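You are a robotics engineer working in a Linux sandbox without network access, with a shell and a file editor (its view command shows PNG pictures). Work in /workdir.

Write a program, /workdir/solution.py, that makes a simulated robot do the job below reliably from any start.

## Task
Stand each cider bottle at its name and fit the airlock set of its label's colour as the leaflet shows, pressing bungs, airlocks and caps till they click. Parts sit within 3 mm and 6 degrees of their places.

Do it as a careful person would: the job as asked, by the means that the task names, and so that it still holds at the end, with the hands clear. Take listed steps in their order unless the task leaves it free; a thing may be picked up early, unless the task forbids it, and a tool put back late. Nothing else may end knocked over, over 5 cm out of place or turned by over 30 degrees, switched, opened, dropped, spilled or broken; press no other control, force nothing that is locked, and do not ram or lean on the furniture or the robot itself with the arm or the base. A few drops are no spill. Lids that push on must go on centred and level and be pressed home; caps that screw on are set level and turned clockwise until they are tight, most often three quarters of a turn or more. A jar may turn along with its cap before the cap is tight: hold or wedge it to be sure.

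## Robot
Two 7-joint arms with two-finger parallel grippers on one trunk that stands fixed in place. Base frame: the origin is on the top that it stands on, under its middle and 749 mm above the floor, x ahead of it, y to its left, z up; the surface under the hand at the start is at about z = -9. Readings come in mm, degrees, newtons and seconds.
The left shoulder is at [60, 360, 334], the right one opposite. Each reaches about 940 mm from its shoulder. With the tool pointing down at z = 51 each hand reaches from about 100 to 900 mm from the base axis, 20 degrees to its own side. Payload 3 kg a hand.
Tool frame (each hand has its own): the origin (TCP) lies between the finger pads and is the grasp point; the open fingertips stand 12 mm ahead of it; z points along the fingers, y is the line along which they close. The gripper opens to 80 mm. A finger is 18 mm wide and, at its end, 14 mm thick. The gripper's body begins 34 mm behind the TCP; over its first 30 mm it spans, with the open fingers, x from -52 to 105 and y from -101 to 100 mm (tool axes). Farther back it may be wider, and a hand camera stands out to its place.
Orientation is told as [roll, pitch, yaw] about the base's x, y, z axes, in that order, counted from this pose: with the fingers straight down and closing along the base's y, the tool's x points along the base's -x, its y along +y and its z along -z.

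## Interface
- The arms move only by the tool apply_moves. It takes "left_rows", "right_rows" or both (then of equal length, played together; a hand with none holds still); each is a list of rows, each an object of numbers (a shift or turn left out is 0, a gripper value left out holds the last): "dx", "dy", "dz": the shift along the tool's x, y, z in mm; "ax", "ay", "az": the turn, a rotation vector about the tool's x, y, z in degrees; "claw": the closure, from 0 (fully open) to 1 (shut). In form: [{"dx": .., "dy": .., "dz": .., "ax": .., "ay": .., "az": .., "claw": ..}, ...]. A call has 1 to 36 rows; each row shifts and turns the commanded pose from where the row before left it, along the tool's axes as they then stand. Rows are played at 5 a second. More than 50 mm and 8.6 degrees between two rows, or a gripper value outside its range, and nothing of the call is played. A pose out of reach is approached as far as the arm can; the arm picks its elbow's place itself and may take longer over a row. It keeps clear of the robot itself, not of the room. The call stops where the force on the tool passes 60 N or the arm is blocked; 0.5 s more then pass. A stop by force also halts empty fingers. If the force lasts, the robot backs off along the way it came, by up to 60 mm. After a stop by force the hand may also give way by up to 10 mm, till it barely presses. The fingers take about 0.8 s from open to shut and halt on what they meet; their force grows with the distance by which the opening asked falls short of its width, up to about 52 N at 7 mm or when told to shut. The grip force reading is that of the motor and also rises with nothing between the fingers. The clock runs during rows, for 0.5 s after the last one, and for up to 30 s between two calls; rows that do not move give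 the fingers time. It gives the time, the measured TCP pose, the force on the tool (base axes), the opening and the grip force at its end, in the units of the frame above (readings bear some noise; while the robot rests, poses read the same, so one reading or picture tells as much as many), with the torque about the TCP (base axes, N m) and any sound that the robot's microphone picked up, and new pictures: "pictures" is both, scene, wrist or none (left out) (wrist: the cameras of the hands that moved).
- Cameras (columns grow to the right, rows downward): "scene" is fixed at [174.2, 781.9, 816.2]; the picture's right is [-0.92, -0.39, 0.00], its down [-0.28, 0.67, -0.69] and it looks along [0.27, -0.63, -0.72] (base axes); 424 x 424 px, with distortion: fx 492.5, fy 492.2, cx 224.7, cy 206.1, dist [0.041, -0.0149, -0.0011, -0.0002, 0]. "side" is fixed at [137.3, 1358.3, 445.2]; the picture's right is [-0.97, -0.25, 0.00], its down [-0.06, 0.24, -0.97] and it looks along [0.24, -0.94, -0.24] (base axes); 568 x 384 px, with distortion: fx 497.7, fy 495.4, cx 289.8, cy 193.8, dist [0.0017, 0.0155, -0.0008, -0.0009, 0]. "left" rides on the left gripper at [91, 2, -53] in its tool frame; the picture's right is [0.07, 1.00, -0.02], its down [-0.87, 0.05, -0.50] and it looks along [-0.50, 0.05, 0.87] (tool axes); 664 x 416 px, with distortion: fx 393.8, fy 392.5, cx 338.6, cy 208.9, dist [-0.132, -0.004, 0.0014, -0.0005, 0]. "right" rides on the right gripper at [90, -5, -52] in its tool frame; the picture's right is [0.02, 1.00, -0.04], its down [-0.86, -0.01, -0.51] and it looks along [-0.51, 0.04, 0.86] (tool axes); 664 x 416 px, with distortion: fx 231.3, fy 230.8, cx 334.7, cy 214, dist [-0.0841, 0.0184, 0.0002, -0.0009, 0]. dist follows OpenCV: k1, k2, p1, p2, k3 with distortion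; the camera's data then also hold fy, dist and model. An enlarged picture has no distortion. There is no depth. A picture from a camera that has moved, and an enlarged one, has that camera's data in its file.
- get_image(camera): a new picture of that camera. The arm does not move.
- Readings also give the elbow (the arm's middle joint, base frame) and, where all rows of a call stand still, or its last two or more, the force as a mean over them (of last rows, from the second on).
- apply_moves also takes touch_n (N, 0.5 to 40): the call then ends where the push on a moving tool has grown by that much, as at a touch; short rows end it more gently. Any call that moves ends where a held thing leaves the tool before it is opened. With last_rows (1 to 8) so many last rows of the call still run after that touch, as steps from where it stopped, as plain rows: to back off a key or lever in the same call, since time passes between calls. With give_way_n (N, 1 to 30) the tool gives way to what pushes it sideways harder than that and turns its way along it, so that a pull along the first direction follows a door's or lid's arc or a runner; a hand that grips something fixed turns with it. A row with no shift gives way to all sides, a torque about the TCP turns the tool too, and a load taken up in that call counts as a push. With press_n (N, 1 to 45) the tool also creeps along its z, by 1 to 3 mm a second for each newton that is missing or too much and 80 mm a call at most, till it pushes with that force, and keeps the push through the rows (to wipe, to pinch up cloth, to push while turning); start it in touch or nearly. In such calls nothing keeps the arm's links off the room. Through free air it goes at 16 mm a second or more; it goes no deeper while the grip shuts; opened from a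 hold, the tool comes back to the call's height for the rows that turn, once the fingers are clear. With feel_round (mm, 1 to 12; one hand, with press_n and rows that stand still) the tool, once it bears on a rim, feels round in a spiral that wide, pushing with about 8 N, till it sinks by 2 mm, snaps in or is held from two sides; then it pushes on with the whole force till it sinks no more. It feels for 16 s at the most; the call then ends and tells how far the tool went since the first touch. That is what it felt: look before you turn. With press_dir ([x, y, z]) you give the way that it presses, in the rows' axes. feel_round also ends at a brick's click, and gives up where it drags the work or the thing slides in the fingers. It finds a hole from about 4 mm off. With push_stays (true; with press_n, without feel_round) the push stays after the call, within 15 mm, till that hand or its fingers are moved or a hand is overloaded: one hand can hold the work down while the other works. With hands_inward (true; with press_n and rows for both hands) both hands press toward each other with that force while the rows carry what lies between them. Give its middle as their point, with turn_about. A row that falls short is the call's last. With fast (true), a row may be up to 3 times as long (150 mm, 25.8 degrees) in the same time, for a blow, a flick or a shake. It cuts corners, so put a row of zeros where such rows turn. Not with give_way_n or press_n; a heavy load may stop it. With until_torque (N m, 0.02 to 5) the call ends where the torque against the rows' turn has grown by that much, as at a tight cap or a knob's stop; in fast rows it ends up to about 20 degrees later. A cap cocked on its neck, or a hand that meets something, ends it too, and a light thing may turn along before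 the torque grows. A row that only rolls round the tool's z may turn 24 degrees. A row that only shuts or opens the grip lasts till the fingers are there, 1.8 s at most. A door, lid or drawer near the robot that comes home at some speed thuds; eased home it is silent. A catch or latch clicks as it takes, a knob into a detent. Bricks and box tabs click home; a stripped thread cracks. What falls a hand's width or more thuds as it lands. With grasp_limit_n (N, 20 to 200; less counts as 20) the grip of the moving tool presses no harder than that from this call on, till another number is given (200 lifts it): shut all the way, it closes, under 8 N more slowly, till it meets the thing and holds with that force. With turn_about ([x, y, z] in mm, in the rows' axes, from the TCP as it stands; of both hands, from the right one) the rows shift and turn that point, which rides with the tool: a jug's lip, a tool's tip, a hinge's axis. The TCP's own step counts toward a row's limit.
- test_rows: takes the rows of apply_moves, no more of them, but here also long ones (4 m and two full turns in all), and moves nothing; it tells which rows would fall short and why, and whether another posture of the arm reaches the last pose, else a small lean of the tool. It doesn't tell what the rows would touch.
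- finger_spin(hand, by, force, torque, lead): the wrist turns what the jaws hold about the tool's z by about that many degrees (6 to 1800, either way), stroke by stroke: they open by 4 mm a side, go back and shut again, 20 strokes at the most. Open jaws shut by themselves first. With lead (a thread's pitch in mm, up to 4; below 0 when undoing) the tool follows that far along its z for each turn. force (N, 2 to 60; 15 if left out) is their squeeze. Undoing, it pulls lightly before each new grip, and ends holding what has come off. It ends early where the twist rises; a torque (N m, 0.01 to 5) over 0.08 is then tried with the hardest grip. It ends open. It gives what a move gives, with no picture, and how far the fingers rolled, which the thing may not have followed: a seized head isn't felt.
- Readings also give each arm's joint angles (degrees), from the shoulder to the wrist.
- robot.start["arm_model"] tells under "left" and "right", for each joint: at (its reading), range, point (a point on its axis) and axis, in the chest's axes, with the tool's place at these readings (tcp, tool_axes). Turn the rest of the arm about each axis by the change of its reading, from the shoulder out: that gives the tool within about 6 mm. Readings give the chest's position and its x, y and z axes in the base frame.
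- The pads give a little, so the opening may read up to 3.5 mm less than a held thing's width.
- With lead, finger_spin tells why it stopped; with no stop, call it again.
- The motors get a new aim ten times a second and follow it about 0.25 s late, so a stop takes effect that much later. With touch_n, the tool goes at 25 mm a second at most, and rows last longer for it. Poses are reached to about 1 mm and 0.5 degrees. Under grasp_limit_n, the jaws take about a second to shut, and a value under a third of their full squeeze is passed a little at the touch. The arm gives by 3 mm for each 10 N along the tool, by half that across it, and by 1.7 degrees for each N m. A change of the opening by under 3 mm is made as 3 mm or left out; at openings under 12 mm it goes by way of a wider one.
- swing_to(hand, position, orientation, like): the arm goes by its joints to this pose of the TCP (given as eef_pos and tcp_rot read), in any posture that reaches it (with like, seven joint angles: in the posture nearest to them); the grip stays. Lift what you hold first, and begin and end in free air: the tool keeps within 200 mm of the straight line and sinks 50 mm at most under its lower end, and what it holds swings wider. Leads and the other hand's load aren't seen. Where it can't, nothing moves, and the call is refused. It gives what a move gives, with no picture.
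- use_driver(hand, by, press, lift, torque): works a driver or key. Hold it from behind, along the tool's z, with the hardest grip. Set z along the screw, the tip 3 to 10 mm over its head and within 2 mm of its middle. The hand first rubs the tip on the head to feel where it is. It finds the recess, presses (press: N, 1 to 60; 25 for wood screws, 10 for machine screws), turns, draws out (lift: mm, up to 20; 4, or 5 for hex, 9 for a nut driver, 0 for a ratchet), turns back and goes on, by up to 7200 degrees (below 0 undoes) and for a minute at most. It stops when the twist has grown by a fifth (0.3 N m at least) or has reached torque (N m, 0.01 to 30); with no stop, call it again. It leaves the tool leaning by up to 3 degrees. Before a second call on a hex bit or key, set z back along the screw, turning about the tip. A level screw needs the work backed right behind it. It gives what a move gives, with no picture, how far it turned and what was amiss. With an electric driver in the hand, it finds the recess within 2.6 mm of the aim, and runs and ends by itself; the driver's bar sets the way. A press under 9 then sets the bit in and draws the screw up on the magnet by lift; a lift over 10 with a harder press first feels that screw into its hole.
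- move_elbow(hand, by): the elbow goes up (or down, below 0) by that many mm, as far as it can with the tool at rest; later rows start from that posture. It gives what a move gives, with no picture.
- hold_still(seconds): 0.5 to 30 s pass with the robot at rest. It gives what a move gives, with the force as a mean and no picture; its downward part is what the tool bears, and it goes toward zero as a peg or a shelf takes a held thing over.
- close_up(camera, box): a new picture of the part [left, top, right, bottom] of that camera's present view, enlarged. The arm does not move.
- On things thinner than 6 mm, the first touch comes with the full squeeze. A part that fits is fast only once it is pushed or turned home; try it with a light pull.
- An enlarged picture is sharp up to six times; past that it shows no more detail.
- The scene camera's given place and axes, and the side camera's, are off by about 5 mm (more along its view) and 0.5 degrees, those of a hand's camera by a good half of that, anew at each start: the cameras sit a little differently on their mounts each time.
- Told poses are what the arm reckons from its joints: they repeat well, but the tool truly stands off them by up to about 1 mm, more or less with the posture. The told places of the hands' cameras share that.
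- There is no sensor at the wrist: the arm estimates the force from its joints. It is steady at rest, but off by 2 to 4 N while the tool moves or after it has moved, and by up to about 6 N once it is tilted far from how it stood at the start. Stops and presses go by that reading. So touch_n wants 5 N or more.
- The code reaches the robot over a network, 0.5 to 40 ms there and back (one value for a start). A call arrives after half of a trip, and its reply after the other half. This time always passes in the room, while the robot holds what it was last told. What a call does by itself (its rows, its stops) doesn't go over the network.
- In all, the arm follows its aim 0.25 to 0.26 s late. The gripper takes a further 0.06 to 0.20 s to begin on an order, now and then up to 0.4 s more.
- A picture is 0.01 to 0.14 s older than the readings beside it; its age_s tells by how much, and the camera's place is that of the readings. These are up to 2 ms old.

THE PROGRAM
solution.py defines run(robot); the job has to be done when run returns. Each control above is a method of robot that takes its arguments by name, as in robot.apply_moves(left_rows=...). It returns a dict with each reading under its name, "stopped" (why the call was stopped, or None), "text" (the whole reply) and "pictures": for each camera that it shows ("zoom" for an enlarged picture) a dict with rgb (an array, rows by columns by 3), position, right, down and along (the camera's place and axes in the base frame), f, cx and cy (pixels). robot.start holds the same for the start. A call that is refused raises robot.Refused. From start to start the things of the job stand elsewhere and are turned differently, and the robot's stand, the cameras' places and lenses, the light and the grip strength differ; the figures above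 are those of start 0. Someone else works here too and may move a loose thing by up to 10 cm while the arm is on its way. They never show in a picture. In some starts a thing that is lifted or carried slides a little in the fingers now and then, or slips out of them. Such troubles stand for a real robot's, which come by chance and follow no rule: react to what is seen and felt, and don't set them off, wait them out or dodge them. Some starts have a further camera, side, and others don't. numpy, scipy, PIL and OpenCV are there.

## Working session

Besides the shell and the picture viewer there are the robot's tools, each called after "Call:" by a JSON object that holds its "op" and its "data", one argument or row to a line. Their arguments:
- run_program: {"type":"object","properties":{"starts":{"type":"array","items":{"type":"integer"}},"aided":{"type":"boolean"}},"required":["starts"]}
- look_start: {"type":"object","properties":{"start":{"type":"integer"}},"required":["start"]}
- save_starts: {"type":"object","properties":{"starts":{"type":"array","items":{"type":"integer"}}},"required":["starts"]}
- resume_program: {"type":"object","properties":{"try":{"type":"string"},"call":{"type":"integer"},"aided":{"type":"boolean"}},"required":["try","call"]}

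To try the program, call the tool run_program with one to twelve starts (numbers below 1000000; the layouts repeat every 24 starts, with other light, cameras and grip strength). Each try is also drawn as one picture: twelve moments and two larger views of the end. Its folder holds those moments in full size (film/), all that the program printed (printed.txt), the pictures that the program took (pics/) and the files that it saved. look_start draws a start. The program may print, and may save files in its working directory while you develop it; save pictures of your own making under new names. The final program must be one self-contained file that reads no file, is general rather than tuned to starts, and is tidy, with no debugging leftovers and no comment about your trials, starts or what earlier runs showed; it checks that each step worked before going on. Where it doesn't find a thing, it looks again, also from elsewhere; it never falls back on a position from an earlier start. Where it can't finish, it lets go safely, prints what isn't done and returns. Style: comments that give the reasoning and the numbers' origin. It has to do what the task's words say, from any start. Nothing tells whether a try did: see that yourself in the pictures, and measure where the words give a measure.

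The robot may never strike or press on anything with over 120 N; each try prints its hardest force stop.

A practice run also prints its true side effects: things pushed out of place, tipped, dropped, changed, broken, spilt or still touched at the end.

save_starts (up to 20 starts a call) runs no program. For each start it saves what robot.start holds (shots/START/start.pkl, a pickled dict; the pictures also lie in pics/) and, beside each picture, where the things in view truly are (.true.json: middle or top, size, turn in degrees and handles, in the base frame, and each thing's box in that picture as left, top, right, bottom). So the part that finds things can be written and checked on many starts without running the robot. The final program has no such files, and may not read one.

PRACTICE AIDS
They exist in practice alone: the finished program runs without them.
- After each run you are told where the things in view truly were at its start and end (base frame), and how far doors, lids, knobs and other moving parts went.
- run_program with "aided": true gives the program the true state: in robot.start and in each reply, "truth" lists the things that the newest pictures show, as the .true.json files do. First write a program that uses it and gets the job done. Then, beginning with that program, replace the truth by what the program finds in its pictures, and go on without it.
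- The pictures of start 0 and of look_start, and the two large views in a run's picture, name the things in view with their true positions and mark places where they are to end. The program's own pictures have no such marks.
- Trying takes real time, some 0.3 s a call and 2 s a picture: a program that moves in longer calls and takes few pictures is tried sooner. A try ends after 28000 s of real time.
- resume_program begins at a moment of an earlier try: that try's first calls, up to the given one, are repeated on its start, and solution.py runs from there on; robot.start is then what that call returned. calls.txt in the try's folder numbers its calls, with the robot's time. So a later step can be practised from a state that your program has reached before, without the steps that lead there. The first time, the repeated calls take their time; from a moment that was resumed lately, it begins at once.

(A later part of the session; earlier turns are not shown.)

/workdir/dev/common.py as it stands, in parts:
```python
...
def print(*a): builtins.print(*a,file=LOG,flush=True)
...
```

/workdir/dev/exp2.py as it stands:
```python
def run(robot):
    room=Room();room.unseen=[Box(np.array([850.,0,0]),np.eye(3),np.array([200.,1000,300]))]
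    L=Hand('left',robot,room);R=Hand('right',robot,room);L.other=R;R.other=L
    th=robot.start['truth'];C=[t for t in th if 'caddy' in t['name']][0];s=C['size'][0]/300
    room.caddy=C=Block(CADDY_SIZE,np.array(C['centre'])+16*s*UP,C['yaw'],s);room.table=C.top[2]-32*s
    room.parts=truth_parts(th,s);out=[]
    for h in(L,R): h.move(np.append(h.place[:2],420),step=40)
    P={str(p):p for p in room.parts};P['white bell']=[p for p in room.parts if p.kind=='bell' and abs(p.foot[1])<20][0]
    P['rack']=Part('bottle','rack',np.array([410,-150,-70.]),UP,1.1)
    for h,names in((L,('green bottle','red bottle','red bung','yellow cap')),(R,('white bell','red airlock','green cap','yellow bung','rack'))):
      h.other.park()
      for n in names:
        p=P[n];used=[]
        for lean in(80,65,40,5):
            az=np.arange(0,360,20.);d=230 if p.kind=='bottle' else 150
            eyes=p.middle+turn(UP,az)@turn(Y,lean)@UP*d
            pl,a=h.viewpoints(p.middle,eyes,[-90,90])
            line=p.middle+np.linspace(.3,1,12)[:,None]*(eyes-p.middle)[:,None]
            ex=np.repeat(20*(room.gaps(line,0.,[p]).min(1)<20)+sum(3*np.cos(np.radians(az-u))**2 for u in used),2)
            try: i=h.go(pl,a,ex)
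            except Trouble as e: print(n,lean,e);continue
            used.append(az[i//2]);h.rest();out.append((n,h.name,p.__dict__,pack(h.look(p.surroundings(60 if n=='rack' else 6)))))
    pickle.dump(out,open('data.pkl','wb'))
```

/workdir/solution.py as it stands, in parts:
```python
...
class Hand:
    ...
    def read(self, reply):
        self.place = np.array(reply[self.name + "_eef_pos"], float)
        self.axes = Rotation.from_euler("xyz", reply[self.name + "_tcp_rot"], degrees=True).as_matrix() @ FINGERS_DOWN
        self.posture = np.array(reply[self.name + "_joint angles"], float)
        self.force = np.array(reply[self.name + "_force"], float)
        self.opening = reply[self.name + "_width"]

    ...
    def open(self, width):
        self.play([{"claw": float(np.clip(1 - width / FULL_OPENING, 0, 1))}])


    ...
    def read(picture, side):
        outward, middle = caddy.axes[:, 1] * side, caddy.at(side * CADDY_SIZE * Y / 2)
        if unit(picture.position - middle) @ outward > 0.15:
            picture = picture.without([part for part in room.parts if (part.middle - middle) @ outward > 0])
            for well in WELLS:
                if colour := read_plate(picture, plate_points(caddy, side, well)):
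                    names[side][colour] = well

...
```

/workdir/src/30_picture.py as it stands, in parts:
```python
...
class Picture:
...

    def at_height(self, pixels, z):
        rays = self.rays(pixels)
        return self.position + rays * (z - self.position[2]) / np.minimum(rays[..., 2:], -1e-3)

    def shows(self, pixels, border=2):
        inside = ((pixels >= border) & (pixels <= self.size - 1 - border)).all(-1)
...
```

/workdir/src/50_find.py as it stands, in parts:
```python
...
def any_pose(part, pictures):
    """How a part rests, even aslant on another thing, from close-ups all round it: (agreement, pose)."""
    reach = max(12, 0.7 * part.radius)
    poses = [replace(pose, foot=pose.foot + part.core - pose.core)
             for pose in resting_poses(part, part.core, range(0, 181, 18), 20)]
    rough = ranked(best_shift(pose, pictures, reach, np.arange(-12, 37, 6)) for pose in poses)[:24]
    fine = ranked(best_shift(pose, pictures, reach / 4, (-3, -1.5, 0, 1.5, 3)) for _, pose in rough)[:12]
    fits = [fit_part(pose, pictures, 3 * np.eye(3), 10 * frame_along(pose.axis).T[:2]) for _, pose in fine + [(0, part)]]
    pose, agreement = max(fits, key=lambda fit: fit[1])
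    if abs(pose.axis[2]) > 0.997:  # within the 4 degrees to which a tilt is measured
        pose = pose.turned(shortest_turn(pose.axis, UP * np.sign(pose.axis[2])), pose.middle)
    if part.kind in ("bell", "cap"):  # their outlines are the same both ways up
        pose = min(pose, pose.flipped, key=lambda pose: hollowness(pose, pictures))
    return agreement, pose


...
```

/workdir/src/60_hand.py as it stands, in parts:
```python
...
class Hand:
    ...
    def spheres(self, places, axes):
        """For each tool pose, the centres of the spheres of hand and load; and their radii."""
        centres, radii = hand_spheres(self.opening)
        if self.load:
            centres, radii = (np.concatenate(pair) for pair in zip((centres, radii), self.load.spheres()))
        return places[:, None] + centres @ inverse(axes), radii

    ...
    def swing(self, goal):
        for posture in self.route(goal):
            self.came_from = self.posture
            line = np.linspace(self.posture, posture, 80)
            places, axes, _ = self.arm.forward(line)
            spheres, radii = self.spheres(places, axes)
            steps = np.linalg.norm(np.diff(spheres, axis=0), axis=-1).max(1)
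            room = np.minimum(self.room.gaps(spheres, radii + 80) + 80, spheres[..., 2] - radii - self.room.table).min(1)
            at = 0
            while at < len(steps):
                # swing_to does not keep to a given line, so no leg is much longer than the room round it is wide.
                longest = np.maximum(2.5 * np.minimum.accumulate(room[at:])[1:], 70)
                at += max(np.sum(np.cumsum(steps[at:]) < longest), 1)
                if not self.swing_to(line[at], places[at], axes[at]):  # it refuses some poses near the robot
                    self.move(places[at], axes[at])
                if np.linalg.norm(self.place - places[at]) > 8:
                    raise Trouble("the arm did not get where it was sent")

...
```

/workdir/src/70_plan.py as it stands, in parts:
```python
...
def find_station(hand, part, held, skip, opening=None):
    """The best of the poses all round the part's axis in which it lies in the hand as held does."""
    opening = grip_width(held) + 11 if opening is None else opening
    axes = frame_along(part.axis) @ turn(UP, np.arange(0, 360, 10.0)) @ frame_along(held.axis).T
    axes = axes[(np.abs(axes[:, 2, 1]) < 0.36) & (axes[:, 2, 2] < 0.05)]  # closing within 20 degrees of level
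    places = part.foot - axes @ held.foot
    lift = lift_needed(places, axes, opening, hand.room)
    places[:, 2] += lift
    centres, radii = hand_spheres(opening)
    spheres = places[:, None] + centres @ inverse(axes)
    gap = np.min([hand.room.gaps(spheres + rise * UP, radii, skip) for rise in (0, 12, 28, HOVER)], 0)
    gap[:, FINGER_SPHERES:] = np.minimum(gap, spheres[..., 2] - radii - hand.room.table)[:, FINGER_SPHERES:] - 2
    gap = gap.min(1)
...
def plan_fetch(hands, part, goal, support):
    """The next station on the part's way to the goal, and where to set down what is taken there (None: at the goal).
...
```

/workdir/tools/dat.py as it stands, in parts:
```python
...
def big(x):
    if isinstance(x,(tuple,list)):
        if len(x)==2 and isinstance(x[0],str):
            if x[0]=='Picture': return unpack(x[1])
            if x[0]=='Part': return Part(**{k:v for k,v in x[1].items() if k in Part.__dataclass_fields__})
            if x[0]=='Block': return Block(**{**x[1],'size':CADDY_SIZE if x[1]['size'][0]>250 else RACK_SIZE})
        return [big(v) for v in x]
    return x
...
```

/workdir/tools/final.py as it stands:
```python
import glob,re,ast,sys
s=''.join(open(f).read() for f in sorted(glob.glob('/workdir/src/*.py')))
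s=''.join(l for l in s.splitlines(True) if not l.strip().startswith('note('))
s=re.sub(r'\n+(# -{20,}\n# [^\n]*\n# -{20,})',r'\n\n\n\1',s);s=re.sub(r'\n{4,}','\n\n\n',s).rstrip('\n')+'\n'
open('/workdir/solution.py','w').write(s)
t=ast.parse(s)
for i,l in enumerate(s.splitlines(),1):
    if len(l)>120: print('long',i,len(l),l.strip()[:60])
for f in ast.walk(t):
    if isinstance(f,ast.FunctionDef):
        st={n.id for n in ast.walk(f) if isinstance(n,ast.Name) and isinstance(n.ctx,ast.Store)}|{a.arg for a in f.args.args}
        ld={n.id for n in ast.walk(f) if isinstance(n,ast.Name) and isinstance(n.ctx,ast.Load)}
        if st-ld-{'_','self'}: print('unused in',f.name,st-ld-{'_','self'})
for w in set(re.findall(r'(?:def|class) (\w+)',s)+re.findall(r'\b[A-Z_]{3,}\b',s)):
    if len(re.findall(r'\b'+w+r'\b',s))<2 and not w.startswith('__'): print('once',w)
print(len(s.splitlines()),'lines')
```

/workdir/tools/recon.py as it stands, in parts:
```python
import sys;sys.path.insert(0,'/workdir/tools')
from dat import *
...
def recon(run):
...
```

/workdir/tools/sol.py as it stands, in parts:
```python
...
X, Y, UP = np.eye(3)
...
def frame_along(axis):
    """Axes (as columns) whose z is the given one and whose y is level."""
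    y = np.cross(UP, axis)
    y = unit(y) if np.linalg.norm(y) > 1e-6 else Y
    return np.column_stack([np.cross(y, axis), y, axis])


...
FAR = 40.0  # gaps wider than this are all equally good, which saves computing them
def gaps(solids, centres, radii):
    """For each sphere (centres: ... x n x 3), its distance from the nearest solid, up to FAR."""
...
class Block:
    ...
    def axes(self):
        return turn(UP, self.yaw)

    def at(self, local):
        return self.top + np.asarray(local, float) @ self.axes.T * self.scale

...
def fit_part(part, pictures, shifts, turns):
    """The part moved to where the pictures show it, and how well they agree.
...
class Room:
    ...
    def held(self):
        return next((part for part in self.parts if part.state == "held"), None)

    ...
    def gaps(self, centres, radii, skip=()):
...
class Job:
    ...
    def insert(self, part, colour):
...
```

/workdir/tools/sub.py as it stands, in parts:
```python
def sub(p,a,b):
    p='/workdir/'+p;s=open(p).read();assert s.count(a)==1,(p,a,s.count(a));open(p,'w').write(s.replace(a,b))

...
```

View /workdir/view/a.png

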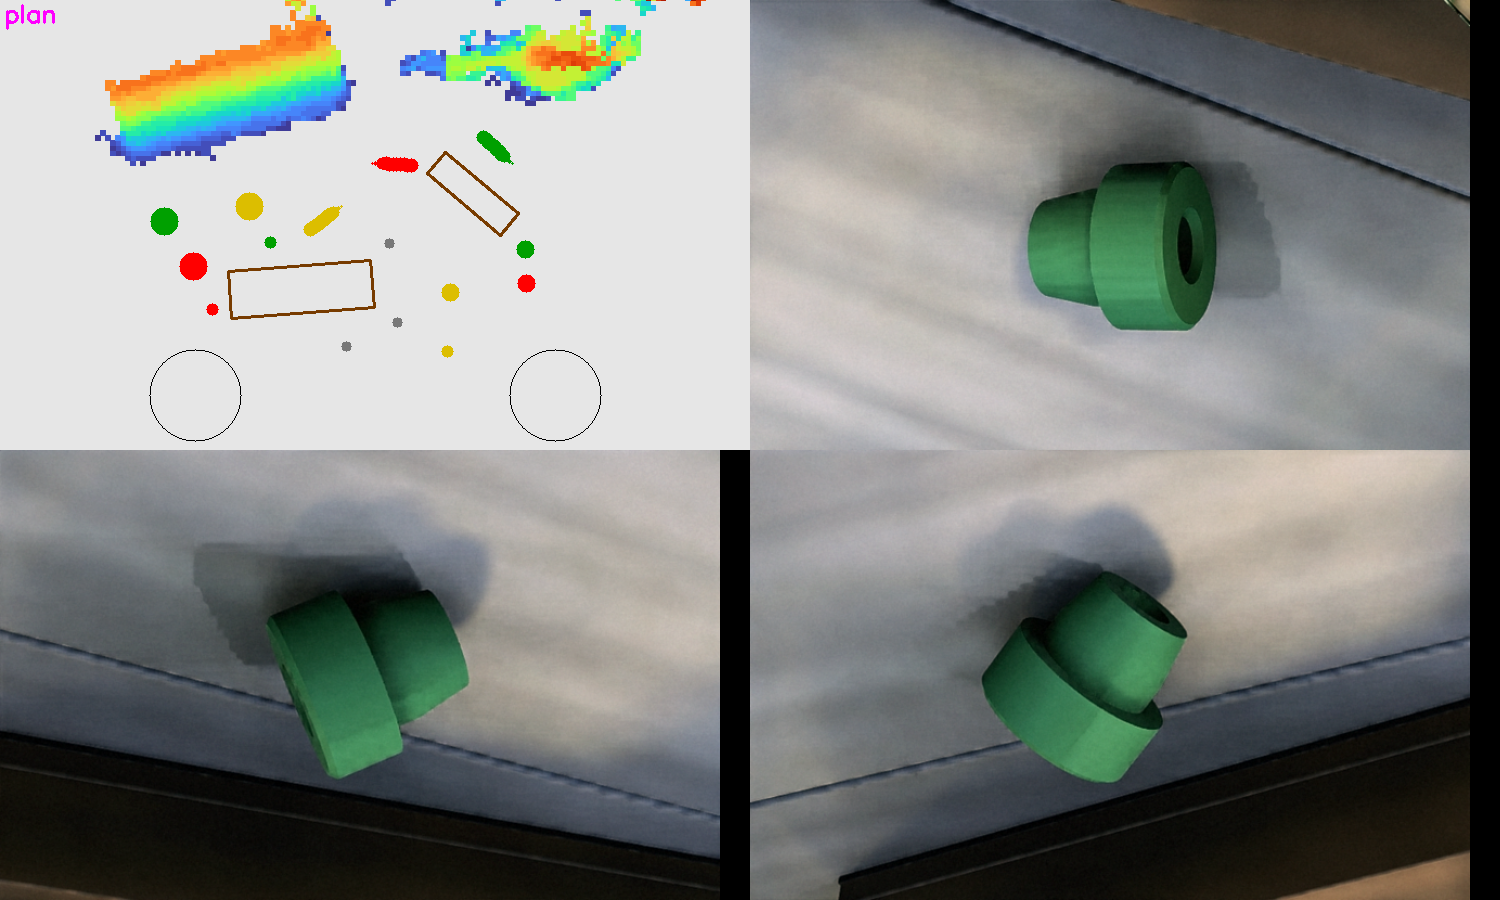

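```bash
cd /workdir && cat > /tmp/e.py <<'E'
import sys;sys.path.insert(0,'/workdir/tools')
from sub import sub, between
sub('src/70_plan.py','''(np.abs(axes[:, 2, 1]) < 0.36) & (axes[:, 2, 2] < 0.05)]  # closing within 20 degrees of level''','''(np.abs(axes[:, 2, 1]) < 0.43) & (axes[:, 2, 2] < 0.05)]  # closing within 25 degrees of level''')
sub('src/50_find.py','''    fits = [fit_part(pose, pictures, 3 * np.eye(3), 10 * frame_along(pose.axis).T[:2]) for _, pose in fine + [(0, part)]]
''','''    fits = [fit_part(pose, pictures, 3 * np.eye(3), 10 * frame_along(pose.axis).T[:2])
            for pose in [pose for _, pose in fine] + [part]]
''')
sub('src/60_hand.py','''            room = np.minimum(self.room.gaps(spheres, radii + 80) + 80, spheres[..., 2] - radii - self.room.table).min(1)
''','''            heights = spheres[..., 2] - radii - self.room.table
            room = np.minimum(self.room.gaps(spheres, radii + 80) + 80, heights).min(1)  # told up to FAR + 80
''')
sub('src/30_picture.py','''    def at_height(self, pixels, z):
        rays = self.rays(pixels)
        return self.position + rays * (z - self.position[2]) / np.minimum(rays[..., 2:], -1e-3)

''','')
E
cat tools/sub.py; python3 /tmp/e.py; python3 tools/build.py dev/common.py dev/log.py; cat > /tmp/a.py <<'E'
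import sys;sys.path.insert(0,'/workdir/tools')
from recon import *
room,L,R,views,N=recon('032_start22')
P={str(p):p for p in room.parts}
for c,w in (('yellow',0),('green',1),('red',-1)):
    b=P[c+' bottle'];b.foot=room.caddy.at(w*100*X)-24*b.scale*UP;b.state='fitted'
b=P['yellow bung'];b.foot=P['yellow bottle'].top-13*UP;b.state='fitted'
g=P['green bung'];pose=big(N[52][1])[2];g.foot,g.axis=pose.foot,pose.axis;print(g.axis)
goal=replace(g,foot=P['green bottle'].top-13*UP,axis=UP)
t=time.time()
st,so=plan_fetch((L,R),g,goal,[P['green bottle']]);print(st.cost,st.hand.name,st.held.axis,st.place,st.axes,so and so.middle,time.time()-t)
E
python3 /tmp/a.py
```

```text
def sub(p,a,b):
    p='/workdir/'+p;s=open(p).read();assert s.count(a)==1,(p,a,s.count(a));open(p,'w').write(s.replace(a,b))

def between(f,a,b,new):
    s=open(f).read();i=s.index(a);j=s.index(b,i);open(f,'w').write(s[:i]+new+s[j:])
[-0.49  0.79  0.36]
14.69767634614147 right [-0. -1. -0.] [359.92 222.17  17.13] [[ 0.74  0.49 -0.47]
 [ 0.6  -0.79  0.11]
 [-0.32 -0.36 -0.88]] [440.     0.     4.07] 1.6019771099090576
```

```bash
cd /workdir && python3 tools/final.py && python3 -c "import ast;ast.parse(open('solution.py').read())" && grep -n "note" solution.py | head; cp solution.py data/final_v1.py; df -h . | tail -1
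```

```text
once STEREO_SGBM_MODE_HH
once INTER_AREA
once TM_CCORR
once TERM_CRITERIA_COUNT
once TCP
once run
once FONT_HERSHEY_DUPLEX
once BORDER_REPLICATE
once INTER_LINEAR
2077 lines
1749:        """Look closely from three sides at what may be the part; if it is, note how it rests."""
2030:        """After a setback: note a lost load, get the hand into free air, and shun the station that failed."""
/dev/vda        252G  7.7G   74G  10% /
```

Call:
{"op": "run_program", "data": {
  "starts": [1018,1029,1030,1008,1009,1011,1014,1016,1019,1020,1021,1022]
}}

```text
start 1018: the program ran to its end; ended at 1019 s after 860 calls; force stops 0; side effects: none; picture: runs/033_start1018/film.png
truly, at the start (base frame, mm): bottle caddy middle [283.0, 214.0, 10.0], turned -88.0 degrees; apple cider bottle middle [440.0, 336.0, 67.0], turned 16.0 degrees; airlock bell middle [130.0, -89.0, 11.0], turned -17.0 degrees; pear cider bottle middle [308.0, 418.0, 67.0], turned -6.0 degrees; airlock bell middle [422.0, 225.0, 11.0], turned 83.0 degrees; cherry cider bottle middle [311.0, 599.0, 67.0], turned -38.0 degrees; airlock bell middle [467.0, 140.0, 11.0], turned 165.0 degrees; green bung middle [377.0, 331.0, 7.0], turned -48.0 degrees; green airlock middle [547.0, -208.0, 10.0], turned -56.0 degrees; green airlock cap middle [119.0, -221.0, 0.0], turned 84.0 degrees; yellow bung middle [118.0, 50.0, 7.0], turned -167.0 degrees; yellow airlock middle [458.0, -47.0, 43.0], turned -50.0 degrees; yellow airlock cap middle [232.0, -87.0, 0.0], turned -81.0 degrees; red bung middle [307.0, 20.0, 7.0], turned 63.0 degrees; red airlock middle [494.0, -101.0, 43.0], turned -168.0 degrees; red airlock cap middle [396.0, -186.0, 0.0], turned 22.0 degrees
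truly, at the end (base frame, mm): bottle caddy middle [284.0, 214.0, 10.0], turned -88.0 degrees; apple cider bottle middle [280.0, 311.0, 75.0], turned 97.0 degrees; airlock bell middle [284.0, 214.0, 189.0], turned 12.0 degrees; pear cider bottle middle [284.0, 214.0, 75.0], turned 64.0 degrees; airlock bell middle [289.0, 117.0, 189.0], turned 53.0 degrees; cherry cider bottle middle [287.0, 117.0, 75.0], turned -128.0 degrees; airlock bell middle [279.0, 312.0, 189.0], turned -76.0 degrees; green bung middle [280.0, 311.0, 147.0], turned -39.0 degrees; green airlock middle [280.0, 311.0, 179.0], turned -32.0 degrees; green airlock cap middle [280.0, 311.0, 217.0], turned 3.0 degrees; yellow bung middle [284.0, 214.0, 147.0], turned -176.0 degrees; yellow airlock middle [284.0, 214.0, 179.0], turned -40.0 degrees; yellow airlock cap middle [284.0, 214.0, 217.0], turned -141.0 degrees; red bung middle [287.0, 117.0, 147.0], turned -44.0 degrees; red airlock middle [287.0, 117.0, 179.0], turned 131.0 degrees; red airlock cap middle [287.0, 117.0, 217.0], turned -18.0 degrees
Apple: done.
Pear: done.
Cherry: done.

start 1029: the program ran to its end; ended at 994 s after 828 calls; force stops 0; side effects: none; picture: runs/033_start1029/film.png
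truly, at the start (base frame, mm): bottle caddy middle [250.0, -54.0, 12.0], turned 180.0 degrees; apple cider bottle middle [481.0, 137.0, 70.0], turned 109.0 degrees; airlock bell middle [436.0, -86.0, 13.0], turned -147.0 degrees; pear cider bottle middle [220.0, 171.0, 70.0], turned -36.0 degrees; airlock bell middle [372.0, 168.0, 13.0], turned 98.0 degrees; cherry cider bottle middle [283.0, 326.0, 70.0], turned -135.0 degrees; airlock bell middle [231.0, -247.0, 13.0], turned -66.0 degrees; green bung middle [306.0, -177.0, 9.0], turned 74.0 degrees; green airlock middle [566.0, -366.0, 13.0], turned 59.0 degrees; green airlock cap middle [206.0, -494.0, 2.0], turned 19.0 degrees; yellow bung middle [218.0, -307.0, 9.0], turned 9.0 degrees; yellow airlock middle [309.0, -230.0, 13.0], turned 34.0 degrees; yellow airlock cap middle [355.0, -381.0, 2.0], turned 3.0 degrees; red bung middle [482.0, -23.0, 9.0], turned -120.0 degrees; red airlock middle [532.0, -192.0, 13.0], turned 87.0 degrees; red airlock cap middle [318.0, -328.0, 2.0], turned 143.0 degrees
truly, at the end (base frame, mm): bottle caddy middle [250.0, -55.0, 12.0], turned 180.0 degrees; apple cider bottle middle [349.0, -57.0, 78.0], turned 99.0 degrees; airlock bell middle [151.0, -55.0, 194.0], turned -158.0 degrees; pear cider bottle middle [252.0, -56.0, 78.0], turned -126.0 degrees; cherry cider bottle middle [151.0, -55.0, 78.0], turned -75.0 degrees; airlock bell middle [252.0, -55.0, 194.0], turned -146.0 degrees; green bung middle [349.0, -57.0, 151.0], turned 177.0 degrees; green airlock middle [349.0, -57.0, 184.0], turned 31.0 degrees; green airlock cap middle [349.0, -57.0, 222.0], turned 89.0 degrees; yellow bung middle [252.0, -56.0, 151.0], turned -31.0 degrees; yellow airlock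 middle [252.0, -56.0, 184.0], turned -50.0 degrees; yellow airlock cap middle [252.0, -56.0, 222.0], turned -137.0 degrees; red bung middle [151.0, -55.0, 151.0], turned 52.0 degrees; red airlock middle [151.0, -55.0, 184.0], turned 110.0 degrees; red airlock cap middle [151.0, -55.0, 222.0], turned 72.0 degrees
Apple: done.
Pear: done.
Cherry: done.

start 1030: the program ran to its end; ended at 1210 s after 972 calls; force stops 0; side effects: none; picture: runs/033_start1030/film.png
truly, at the start (base frame, mm): bottle caddy middle [271.0, 147.0, 6.0], turned -86.0 degrees; apple cider bottle middle [409.0, 420.0, 63.0], turned -39.0 degrees; airlock bell middle [363.0, -30.0, 7.0], turned 19.0 degrees; pear cider bottle middle [438.0, 251.0, 63.0], turned -100.0 degrees; airlock bell middle [159.0, 58.0, 7.0], turned -46.0 degrees; cherry cider bottle middle [318.0, 363.0, 63.0], turned -89.0 degrees; airlock bell middle [205.0, -45.0, 7.0], turned 53.0 degrees; green bung middle [365.0, 208.0, 3.0], turned 143.0 degrees; green airlock middle [550.0, -247.0, 7.0], turned -136.0 degrees; green airlock cap middle [352.0, -301.0, -3.0], turned -165.0 degrees; yellow bung middle [148.0, -145.0, 3.0], turned -119.0 degrees; yellow airlock middle [413.0, 97.0, 7.0], turned -51.0 degrees; yellow airlock cap middle [265.0, -151.0, -3.0], turned 37.0 degrees; red bung middle [231.0, 326.0, 3.0], turned -84.0 degrees; red airlock middle [521.0, -35.0, 7.0], turned 86.0 degrees; red airlock cap middle [284.0, -302.0, -3.0], turned 27.0 degrees
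truly, at the end (base frame, mm): bottle caddy middle [271.0, 148.0, 6.0], turned -86.0 degrees; apple cider bottle middle [263.0, 244.0, 70.0], turned 22.0 degrees; airlock bell middle [270.0, 149.0, 182.0], turned 68.0 degrees; pear cider bottle middle [271.0, 148.0, 70.0], turned -179.0 degrees; airlock bell middle [279.0, 55.0, 182.0], turned 160.0 degrees; cherry cider bottle middle [278.0, 53.0, 70.0], turned -17.0 degrees; airlock bell middle [264.0, 244.0, 182.0], turned 173.0 degrees; green bung middle [263.0, 244.0, 141.0], turned 82.0 degrees; green airlock middle [263.0, 244.0, 172.0], turned 1.0 degrees; green airlock cap middle [263.0, 244.0, 210.0], turned 162.0 degrees; yellow bung middle [271.0, 148.0, 141.0], turned -148.0 degrees; yellow airlock middle [271.0, 148.0, 172.0], turned -10.0 degrees; yellow airlock cap middle [271.0, 148.0, 210.0], turned 27.0 degrees; red bung middle [278.0, 53.0, 141.0], turned 60.0 degrees; red airlock middle [278.0, 53.0, 172.0], turned -10.0 degrees; red airlock cap middle [278.0, 53.0, 210.0], turned -3.0 degrees
Setback with the red bung: the red bung is not where it was.
Apple: done.
Pear: done.
Cherry: done.

start 1008: the program ran to its end; ended at 1051 s after 867 calls; force stops 0; side effects: none; picture: runs/033_start1008/film.png
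truly, at the start (base frame, mm): bottle caddy middle [336.0, 257.0, 7.0], turned -106.0 degrees; apple cider bottle middle [408.0, 469.0, 65.0], turned 79.0 degrees; airlock bell middle [467.0, 183.0, 8.0], turned 66.0 degrees; pear cider bottle middle [507.0, 369.0, 65.0], turned 163.0 degrees; airlock bell middle [315.0, -4.0, 8.0], turned 6.0 degrees; cherry cider bottle middle [513.0, 473.0, 65.0], turned 155.0 degrees; airlock bell middle [462.0, -268.0, 8.0], turned 161.0 degrees; green bung middle [341.0, 48.0, 4.0], turned 72.0 degrees; green airlock middle [336.0, -245.0, 7.0], turned -36.0 degrees; green airlock cap middle [160.0, -167.0, -3.0], turned 158.0 degrees; yellow bung middle [161.0, 100.0, 4.0], turned 27.0 degrees; yellow airlock middle [479.0, -20.0, 7.0], turned -22.0 degrees; yellow airlock cap middle [261.0, 60.0, -3.0], turned 117.0 degrees; red bung middle [394.0, 45.0, 4.0], turned -124.0 degrees; red airlock middle [494.0, -166.0, 7.0], turned 88.0 degrees; red airlock cap middle [334.0, -314.0, -3.0], turned -109.0 degrees
truly, at the end (base frame, mm): bottle caddy middle [336.0, 257.0, 7.0], turned -106.0 degrees; apple cider bottle middle [363.0, 352.0, 73.0], turned 70.0 degrees; airlock bell middle [361.0, 350.0, 189.0], turned -91.0 degrees; pear cider bottle middle [336.0, 259.0, 73.0], turned -176.0 degrees; airlock bell middle [307.0, 160.0, 189.0], turned 15.0 degrees; cherry cider bottle middle [309.0, 161.0, 73.0], turned 75.0 degrees; airlock bell middle [335.0, 259.0, 189.0], turned -39.0 degrees; green bung middle [363.0, 352.0, 147.0], turned 50.0 degrees; green airlock middle [363.0, 352.0, 179.0], turned 40.0 degrees; green airlock cap middle [363.0, 352.0, 218.0], turned 158.0 degrees; yellow bung middle [336.0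, 259.0, 147.0], turned -45.0 degrees; yellow airlock middle [336.0, 259.0, 179.0], turned -40.0 degrees; yellow airlock cap middle [336.0, 259.0, 218.0], turned 157.0 degrees; red bung middle [309.0, 161.0, 147.0], turned 134.0 degrees; red airlock middle [309.0, 161.0, 179.0], turned -50.0 degrees; red airlock cap middle [309.0, 161.0, 218.0], turned 101.0 degrees
Apple: done.
Pear: done.
Cherry: done.

start 1009: the program ran to its end; ended at 1150 s after 948 calls; force stops 0; side effects: none; picture: runs/033_start1009/film.png
truly, at the start (base frame, mm): bottle caddy middle [232.0, 139.0, 15.0], turned -96.0 degrees; apple cider bottle middle [328.0, 431.0, 73.0], turned -54.0 degrees; airlock bell middle [495.0, 67.0, 16.0], turned 104.0 degrees; pear cider bottle middle [526.0, 333.0, 73.0], turned -71.0 degrees; airlock bell middle [178.0, -122.0, 16.0], turned -101.0 degrees; cherry cider bottle middle [253.0, 475.0, 73.0], turned 75.0 degrees; airlock bell middle [219.0, -225.0, 16.0], turned -117.0 degrees; green bung middle [347.0, -98.0, 12.0], turned -111.0 degrees; green airlock middle [473.0, -321.0, 15.0], turned -158.0 degrees; green airlock cap middle [342.0, -220.0, 5.0], turned -68.0 degrees; yellow bung middle [340.0, 93.0, 12.0], turned 158.0 degrees; yellow airlock middle [483.0, -132.0, 15.0], turned 70.0 degrees; yellow airlock cap middle [286.0, -367.0, 5.0], turned -120.0 degrees; red bung middle [454.0, 16.0, 12.0], turned -130.0 degrees; red airlock middle [519.0, -238.0, 15.0], turned -45.0 degrees; red airlock cap middle [138.0, -215.0, 5.0], turned -146.0 degrees
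truly, at the end (base frame, mm): bottle caddy middle [232.0, 140.0, 15.0], turned -96.0 degrees; apple cider bottle middle [242.0, 238.0, 80.0], turned 17.0 degrees; airlock bell middle [231.0, 141.0, 195.0], turned 167.0 degrees; pear cider bottle middle [231.0, 140.0, 80.0], turned 66.0 degrees; airlock bell middle [222.0, 42.0, 195.0], turned -133.0 degrees; cherry cider bottle middle [222.0, 43.0, 80.0], turned -14.0 degrees; airlock bell middle [241.0, 238.0, 195.0], turned -176.0 degrees; green bung middle [242.0, 238.0, 153.0], turned -164.0 degrees; green airlock middle [242.0, 238.0, 186.0], turned 20.0 degrees; green airlock cap middle [242.0, 238.0, 224.0], turned 82.0 degrees; yellow bung middle [231.0, 140.0, 153.0], turned 90.0 degrees; yellow airlock middle [231.0, 140.0, 186.0], turned 50.0 degrees; yellow airlock cap middle [231.0, 140.0, 224.0], turned 109.0 degrees; red bung middle [222.0, 43.0, 153.0], turned -14.0 degrees; red airlock middle [222.0, 43.0, 186.0], turned 40.0 degrees; red airlock cap middle [222.0, 43.0, 224.0], turned 104.0 degrees
Setback with the yellow airlock: the hand did not get down to the yellow airlock.
Setback with the yellow airlock: the yellow airlock is not where it was.
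Apple: done.
Pear: done.
Cherry: done.

start 1011: the program ran to its end; ended at 1027 s after 836 calls; force stops 0; side effects: none; picture: runs/033_start1011/film.png
truly, at the start (base frame, mm): bottle caddy middle [283.0, 86.0, 12.0], turned -92.0 degrees; apple cider bottle middle [295.0, 514.0, 68.0], turned 154.0 degrees; airlock bell middle [191.0, 38.0, 13.0], turned 86.0 degrees; pear cider bottle middle [511.0, 376.0, 68.0], turned -167.0 degrees; airlock bell middle [406.0, -3.0, 13.0], turned -31.0 degrees; cherry cider bottle middle [311.0, 351.0, 68.0], turned 9.0 degrees; airlock bell middle [91.0, -111.0, 13.0], turned 15.0 degrees; green bung middle [118.0, -44.0, 9.0], turned 107.0 degrees; green airlock middle [500.0, -258.0, 12.0], turned -68.0 degrees; green airlock cap middle [197.0, -229.0, 2.0], turned 121.0 degrees; yellow bung middle [409.0, 132.0, 9.0], turned 131.0 degrees; yellow airlock middle [500.0, -68.0, 12.0], turned -120.0 degrees; yellow airlock cap middle [304.0, -332.0, 2.0], turned -140.0 degrees; red bung middle [252.0, -170.0, 9.0], turned -160.0 degrees; red airlock middle [368.0, -117.0, 12.0], turned 66.0 degrees; red airlock cap middle [286.0, -241.0, 2.0], turned -115.0 degrees
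truly, at the end (base frame, mm): bottle caddy middle [283.0, 86.0, 12.0], turned -92.0 degrees; apple cider bottle middle [286.0, 180.0, 75.0], turned 84.0 degrees; airlock bell middle [281.0, -7.0, 186.0], turned 166.0 degrees; pear cider bottle middle [284.0, 87.0, 75.0], turned 153.0 degrees; airlock bell middle [286.0, 180.0, 186.0], turned 150.0 degrees; cherry cider bottle middle [281.0, -9.0, 75.0], turned 100.0 degrees; airlock bell middle [282.0, 88.0, 186.0], turned 23.0 degrees; green bung middle [286.0, 180.0, 146.0], turned 119.0 degrees; green airlock middle [286.0, 180.0, 177.0], turned 10.0 degrees; green airlock cap middle [286.0, 180.0, 214.0], turned 51.0 degrees; yellow bung middle [284.0, 87.0, 146.0], turned -11.0 degrees; yellow airlock middle [284.0, 87.0, 177.0], turned 40.0 degrees; yellow airlock cap middle [284.0, 87.0, 214.0], turned 59.0 degrees; red bung middle [281.0, -9.0, 146.0], turned -152.0 degrees; red airlock middle [281.0, -9.0, 177.0], turned -40.0 degrees; red airlock cap middle [281.0, -9.0, 214.0], turned -175.0 degrees
Apple: done.
Pear: done.
Cherry: done.

start 1014: the program ran to its end; ended at 1167 s after 930 calls; force stops 0; side effects: none; picture: runs/033_start1014/film.png
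truly, at the start (base frame, mm): bottle caddy middle [184.0, 136.0, 15.0], turned 96.0 degrees; apple cider bottle middle [209.0, 395.0, 70.0], turned 66.0 degrees; airlock bell middle [437.0, -75.0, 16.0], turned 71.0 degrees; pear cider bottle middle [456.0, 432.0, 70.0], turned 0.0 degrees; airlock bell middle [408.0, -22.0, 16.0], turned 124.0 degrees; cherry cider bottle middle [488.0, 512.0, 70.0], turned -133.0 degrees; airlock bell middle [341.0, -369.0, 16.0], turned 112.0 degrees; green bung middle [282.0, -101.0, 12.0], turned 145.0 degrees; green airlock middle [363.0, -305.0, 47.0], turned 16.0 degrees; green airlock cap middle [88.0, -138.0, 5.0], turned 106.0 degrees; yellow bung middle [152.0, -191.0, 12.0], turned -81.0 degrees; yellow airlock middle [555.0, -90.0, 15.0], turned 22.0 degrees; yellow airlock cap middle [198.0, -275.0, 5.0], turned 68.0 degrees; red bung middle [330.0, 63.0, 12.0], turned 51.0 degrees; red airlock middle [487.0, -210.0, 15.0], turned 80.0 degrees; red airlock cap middle [355.0, -85.0, 5.0], turned 164.0 degrees
truly, at the end (base frame, mm): bottle caddy middle [184.0, 137.0, 15.0], turned 96.0 degrees; apple cider bottle middle [194.0, 43.0, 78.0], turned 76.0 degrees; airlock bell middle [176.0, 229.0, 187.0], turned 38.0 degrees; pear cider bottle middle [184.0, 138.0, 78.0], turned -80.0 degrees; airlock bell middle [195.0, 43.0, 187.0], turned -166.0 degrees; cherry cider bottle middle [175.0, 229.0, 78.0], turned 136.0 degrees; airlock bell middle [184.0, 136.0, 187.0], turned -48.0 degrees; green bung middle [194.0, 43.0, 147.0], turned 95.0 degrees; green airlock middle [194.0, 43.0, 178.0], turned 177.0 degrees; green airlock cap middle [194.0, 43.0, 215.0], turned 66.0 degrees; yellow bung middle [184.0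, 138.0, 147.0], turned -141.0 degrees; yellow airlock middle [184.0, 138.0, 178.0], turned -2.0 degrees; yellow airlock cap middle [184.0, 138.0, 215.0], turned -2.0 degrees; red bung middle [175.0, 229.0, 147.0], turned 31.0 degrees; red airlock middle [175.0, 229.0, 178.0], turned -37.0 degrees; red airlock cap middle [175.0, 229.0, 215.0], turned 50.0 degrees
Setback with the red cap: the red cap did not find its seat.
Apple: done.
Pear: done.
Cherry: done.

start 1016: the program ran to its end; ended at 1120 s after 929 calls; force stops 0; side effects: none; picture: runs/033_start1016/film.png
truly, at the start (base frame, mm): bottle caddy middle [322.0, 197.0, 10.0], turned -92.0 degrees; apple cider bottle middle [283.0, 591.0, 66.0], turned -29.0 degrees; airlock bell middle [164.0, -63.0, 11.0], turned 95.0 degrees; pear cider bottle middle [288.0, 394.0, 66.0], turned -142.0 degrees; airlock bell middle [456.0, 152.0, 11.0], turned -113.0 degrees; cherry cider bottle middle [411.0, 422.0, 66.0], turned -159.0 degrees; airlock bell middle [105.0, 90.0, 11.0], turned 56.0 degrees; green bung middle [219.0, -96.0, 7.0], turned 18.0 degrees; green airlock middle [585.0, -106.0, 10.0], turned -156.0 degrees; green airlock cap middle [262.0, -260.0, 0.0], turned 46.0 degrees; yellow bung middle [188.0, 105.0, 7.0], turned 67.0 degrees; yellow airlock middle [384.0, -34.0, 10.0], turned 82.0 degrees; yellow airlock cap middle [323.0, -153.0, 0.0], turned 126.0 degrees; red bung middle [334.0, -47.0, 7.0], turned -80.0 degrees; red airlock middle [554.0, -6.0, 10.0], turned 125.0 degrees; red airlock cap middle [143.0, -201.0, 0.0], turned -1.0 degrees
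truly, at the end (base frame, mm): bottle caddy middle [322.0, 197.0, 10.0], turned -92.0 degrees; apple cider bottle middle [325.0, 292.0, 74.0], turned -100.0 degrees; airlock bell middle [323.0, 197.0, 186.0], turned 143.0 degrees; pear cider bottle middle [322.0, 198.0, 74.0], turned -102.0 degrees; airlock bell middle [324.0, 291.0, 186.0], turned -126.0 degrees; cherry cider bottle middle [318.0, 102.0, 74.0], turned 141.0 degrees; airlock bell middle [319.0, 102.0, 186.0], turned 71.0 degrees; green bung middle [325.0, 292.0, 145.0], turned 8.0 degrees; green airlock middle [325.0, 292.0, 177.0], turned 50.0 degrees; green airlock cap middle [325.0, 292.0, 214.0], turned -73.0 degrees; yellow bung middle [322.0, 198.0, 145.0], turned 117.0 degrees; yellow airlock middle [322.0, 198.0, 177.0], turned -10.0 degrees; yellow airlock cap middle [322.0, 198.0, 214.0], turned -143.0 degrees; red bung middle [318.0, 102.0, 145.0], turned -100.0 degrees; red airlock middle [318.0, 102.0, 177.0], turned -9.0 degrees; red airlock cap middle [318.0, 102.0, 214.0], turned -92.0 degrees
Setback with the white bell: the white bell is not where it was.
Apple: done.
Pear: done.
Cherry: done.

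start 1019: the program ran to its end; ended at 1078 s after 877 calls; force stops 0; side effects: none; picture: runs/033_start1019/film.png
truly, at the start (base frame, mm): bottle caddy middle [165.0, 91.0, 13.0], turned -100.0 degrees; apple cider bottle middle [413.0, 298.0, 69.0], turned -174.0 degrees; airlock bell middle [320.0, -57.0, 14.0], turned 168.0 degrees; pear cider bottle middle [301.0, 342.0, 69.0], turned 96.0 degrees; airlock bell middle [302.0, 136.0, 14.0], turned -46.0 degrees; cherry cider bottle middle [381.0, 478.0, 69.0], turned -50.0 degrees; airlock bell middle [361.0, -43.0, 14.0], turned 74.0 degrees; green bung middle [357.0, 250.0, 11.0], turned 76.0 degrees; green airlock middle [516.0, -356.0, 14.0], turned 11.0 degrees; green airlock cap middle [346.0, -185.0, 4.0], turned 43.0 degrees; yellow bung middle [149.0, -99.0, 11.0], turned -87.0 degrees; yellow airlock middle [518.0, -73.0, 14.0], turned 179.0 degrees; yellow airlock cap middle [156.0, -204.0, 4.0], turned 6.0 degrees; red bung middle [238.0, -214.0, 11.0], turned -110.0 degrees; red airlock middle [565.0, -164.0, 14.0], turned -57.0 degrees; red airlock cap middle [242.0, -410.0, 4.0], turned 100.0 degrees
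truly, at the end (base frame, mm): bottle caddy middle [165.0, 91.0, 13.0], turned -100.0 degrees; apple cider bottle middle [183.0, 183.0, 76.0], turned -144.0 degrees; airlock bell middle [149.0, -3.0, 186.0], turned -134.0 degrees; pear cider bottle middle [164.0, 93.0, 76.0], turned 144.0 degrees; airlock bell middle [183.0, 183.0, 186.0], turned -152.0 degrees; cherry cider bottle middle [148.0, -2.0, 76.0], turned -150.0 degrees; airlock bell middle [164.0, 95.0, 186.0], turned 159.0 degrees; green bung middle [183.0, 183.0, 146.0], turned 95.0 degrees; green airlock middle [183.0, 183.0, 177.0], turned 13.0 degrees; green airlock cap middle [183.0, 183.0, 213.0], turned -7.0 degrees; yellow bung middle [164.0, 93.0, 146.0], turned -96.0 degrees; yellow airlock middle [164.0, 93.0, 177.0], turned 10.0 degrees; yellow airlock cap middle [165.0, 93.0, 213.0], turned -84.0 degrees; red bung middle [148.0, -2.0, 146.0], turned 179.0 degrees; red airlock middle [148.0, -2.0, 177.0], turned -37.0 degrees; red airlock cap middle [148.0, -2.0, 213.0], turned -112.0 degrees
Setback with the red cap: the hand did not get down to the red cap.
Apple: done.
Pear: done.
Cherry: done.

start 1020: the program ran to its end; ended at 1615 s after 1354 calls; force stops 0; side effects: none; picture: runs/033_start1020/film.png
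truly, at the start (base frame, mm): bottle caddy middle [212.0, -101.0, 12.0], turned -3.0 degrees; apple cider bottle middle [183.0, 233.0, 68.0], turned 38.0 degrees; airlock bell middle [280.0, -249.0, 13.0], turned -35.0 degrees; pear cider bottle middle [448.0, 11.0, 68.0], turned 107.0 degrees; airlock bell middle [424.0, -72.0, 13.0], turned 146.0 degrees; cherry cider bottle middle [193.0, 81.0, 68.0], turned 32.0 degrees; airlock bell middle [352.0, -289.0, 13.0], turned -26.0 degrees; green bung middle [49.0, -498.0, 9.0], turned -51.0 degrees; green airlock middle [371.0, -613.0, 13.0], turned -61.0 degrees; green airlock cap middle [361.0, -396.0, 3.0], turned -83.0 degrees; yellow bung middle [215.0, -402.0, 9.0], turned 130.0 degrees; yellow airlock middle [492.0, -397.0, 44.0], turned 1.0 degrees; yellow airlock cap middle [285.0, -625.0, 3.0], turned 103.0 degrees; red bung middle [363.0, -489.0, 9.0], turned 27.0 degrees; red airlock middle [460.0, -468.0, 12.0], turned -159.0 degrees; red airlock cap middle [61.0, -606.0, 3.0], turned -129.0 degrees
truly, at the end (base frame, mm): bottle caddy middle [212.0, -101.0, 12.0], turned -3.0 degrees; apple cider bottle middle [118.0, -97.0, 76.0], turned 148.0 degrees; airlock bell middle [117.0, -99.0, 186.0], turned -153.0 degrees; pear cider bottle middle [213.0, -100.0, 76.0], turned -143.0 degrees; airlock bell middle [307.0, -106.0, 186.0], turned 78.0 degrees; cherry cider bottle middle [307.0, -105.0, 76.0], turned 22.0 degrees; airlock bell middle [213.0, -99.0, 187.0], turned -123.0 degrees; green bung middle [118.0, -97.0, 146.0], turned 169.0 degrees; green airlock middle [118.0, -97.0, 177.0], turned 90.0 degrees; green airlock cap middle [118.0, -97.0, 214.0], turned 107.0 degrees; yellow bung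 middle [213.0, -100.0, 146.0], turned 59.0 degrees; yellow airlock middle [213.0, -100.0, 177.0], turned 42.0 degrees; yellow airlock cap middle [213.0, -100.0, 214.0], turned -147.0 degrees; red bung middle [307.0, -105.0, 146.0], turned 106.0 degrees; red airlock middle [307.0, -105.0, 177.0], turned -9.0 degrees; red airlock cap middle [307.0, -105.0, 214.0], turned 1.0 degrees
Looking round: the views of the caddy do not agree.
Looking round: the views of the caddy do not agree.
Setback with the green bottle: the caddy is not seen where it was.
Apple: done.
Pear: done.
Cherry: done.

start 1021: the program ran to its end; ended at 1161 s after 961 calls; force stops 0; side effects: none; picture: runs/033_start1021/film.png
truly, at the start (base frame, mm): bottle caddy middle [206.0, 92.0, 14.0], turned -86.0 degrees; apple cider bottle middle [195.0, 409.0, 72.0], turned 77.0 degrees; airlock bell middle [349.0, 221.0, 15.0], turned -112.0 degrees; pear cider bottle middle [390.0, 336.0, 72.0], turned -109.0 degrees; airlock bell middle [352.0, -50.0, 15.0], turned -151.0 degrees; cherry cider bottle middle [282.0, 529.0, 72.0], turned -48.0 degrees; airlock bell middle [499.0, 155.0, 15.0], turned 179.0 degrees; green bung middle [375.0, 171.0, 11.0], turned 74.0 degrees; green airlock middle [472.0, -317.0, 14.0], turned -84.0 degrees; green airlock cap middle [189.0, -233.0, 4.0], turned 104.0 degrees; yellow bung middle [108.0, -71.0, 11.0], turned -172.0 degrees; yellow airlock middle [536.0, -15.0, 14.0], turned 110.0 degrees; yellow airlock cap middle [336.0, -253.0, 4.0], turned -15.0 degrees; red bung middle [195.0, -141.0, 11.0], turned 63.0 degrees; red airlock middle [442.0, -86.0, 47.0], turned 40.0 degrees; red airlock cap middle [367.0, -162.0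, 4.0], turned -54.0 degrees
truly, at the end (base frame, mm): bottle caddy middle [207.0, 92.0, 14.0], turned -86.0 degrees; apple cider bottle middle [198.0, 190.0, 79.0], turned 83.0 degrees; airlock bell middle [207.0, 94.0, 194.0], turned 138.0 degrees; pear cider bottle middle [208.0, 93.0, 79.0], turned 81.0 degrees; airlock bell middle [198.0, 190.0, 194.0], turned 129.0 degrees; cherry cider bottle middle [213.0, -6.0, 79.0], turned -138.0 degrees; airlock bell middle [213.0, -6.0, 194.0], turned 0.0 degrees; green bung middle [198.0, 190.0, 152.0], turned 74.0 degrees; green airlock middle [198.0, 190.0, 184.0], turned -27.0 degrees; green airlock cap middle [198.0, 190.0, 222.0], turned 6.0 degrees; yellow bung middle [208.0, 93.0, 152.0], turned -142.0 degrees; yellow airlock middle [208.0, 93.0, 184.0], turned 0.0 degrees; yellow airlock cap middle [208.0, 93.0, 222.0], turned -65.0 degrees; red bung middle [213.0, -6.0, 152.0], turned 3.0 degrees; red airlock middle [213.0, -6.0, 184.0], turned -30.0 degrees; red airlock cap middle [213.0, -6.0, 222.0], turned 167.0 degrees
Setback with the green bottle: the caddy is not seen where it was.
Setback with the green bottle: the caddy is not seen where it was.
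Setback with the green bottle: the green bottle is not in the fingers.
Apple: done.
Pear: done.
Cherry: done.

start 1022: the program ran to its end; ended at 1042 s after 837 calls; force stops 0; side effects: none; picture: runs/033_start1022/film.png
truly, at the start (base frame, mm): bottle caddy middle [406.0, 122.0, 13.0], turned 86.0 degrees; apple cider bottle middle [195.0, 301.0, 71.0], turned -128.0 degrees; airlock bell middle [474.0, -14.0, 14.0], turned -7.0 degrees; pear cider bottle middle [511.0, 425.0, 71.0], turned -133.0 degrees; airlock bell middle [208.0, 59.0, 14.0], turned -60.0 degrees; cherry cider bottle middle [412.0, 374.0, 71.0], turned 103.0 degrees; airlock bell middle [536.0, 47.0, 14.0], turned -92.0 degrees; green bung middle [183.0, -57.0, 10.0], turned -81.0 degrees; green airlock middle [445.0, -327.0, 14.0], turned -128.0 degrees; green airlock cap middle [169.0, -158.0, 3.0], turned -101.0 degrees; yellow bung middle [317.0, -36.0, 10.0], turned 77.0 degrees; yellow airlock middle [499.0, -112.0, 14.0], turned 32.0 degrees; yellow airlock cap middle [268.0, -326.0, 3.0], turned -112.0 degrees; red bung middle [253.0, -159.0, 10.0], turned -62.0 degrees; red airlock middle [537.0, -203.0, 14.0], turned -17.0 degrees; red airlock cap middle [231.0, -77.0, 3.0], turned 96.0 degrees
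truly, at the end (base frame, mm): bottle caddy middle [406.0, 122.0, 13.0], turned 86.0 degrees; apple cider bottle middle [399.0, 26.0, 78.0], turned -128.0 degrees; airlock bell middle [408.0, 122.0, 193.0], turned 13.0 degrees; pear cider bottle middle [407.0, 122.0, 78.0], turned -163.0 degrees; airlock bell middle [411.0, 221.0, 193.0], turned -38.0 degrees; cherry cider bottle middle [412.0, 220.0, 78.0], turned 163.0 degrees; airlock bell middle [400.0, 24.0, 193.0], turned -133.0 degrees; green bung middle [399.0, 26.0, 151.0], turned -12.0 degrees; green airlock middle [399.0, 26.0, 183.0], turned -20.0 degrees; green airlock cap middle [399.0, 26.0, 221.0], turned -91.0 degrees; yellow bung middle [407.0, 122.0, 151.0], turned 162.0 degrees; yellow airlock middle [407.0, 122.0, 183.0], turned -10.0 degrees; yellow airlock cap middle [407.0, 122.0, 221.0], turned 158.0 degrees; red bung middle [412.0, 220.0, 151.0], turned -172.0 degrees; red airlock middle [412.0, 220.0, 183.0], turned 50.0 degrees; red airlock cap middle [412.0, 220.0, 221.0], turned 127.0 degrees
Apple: done.
Pear: done.
Cherry: done.
```

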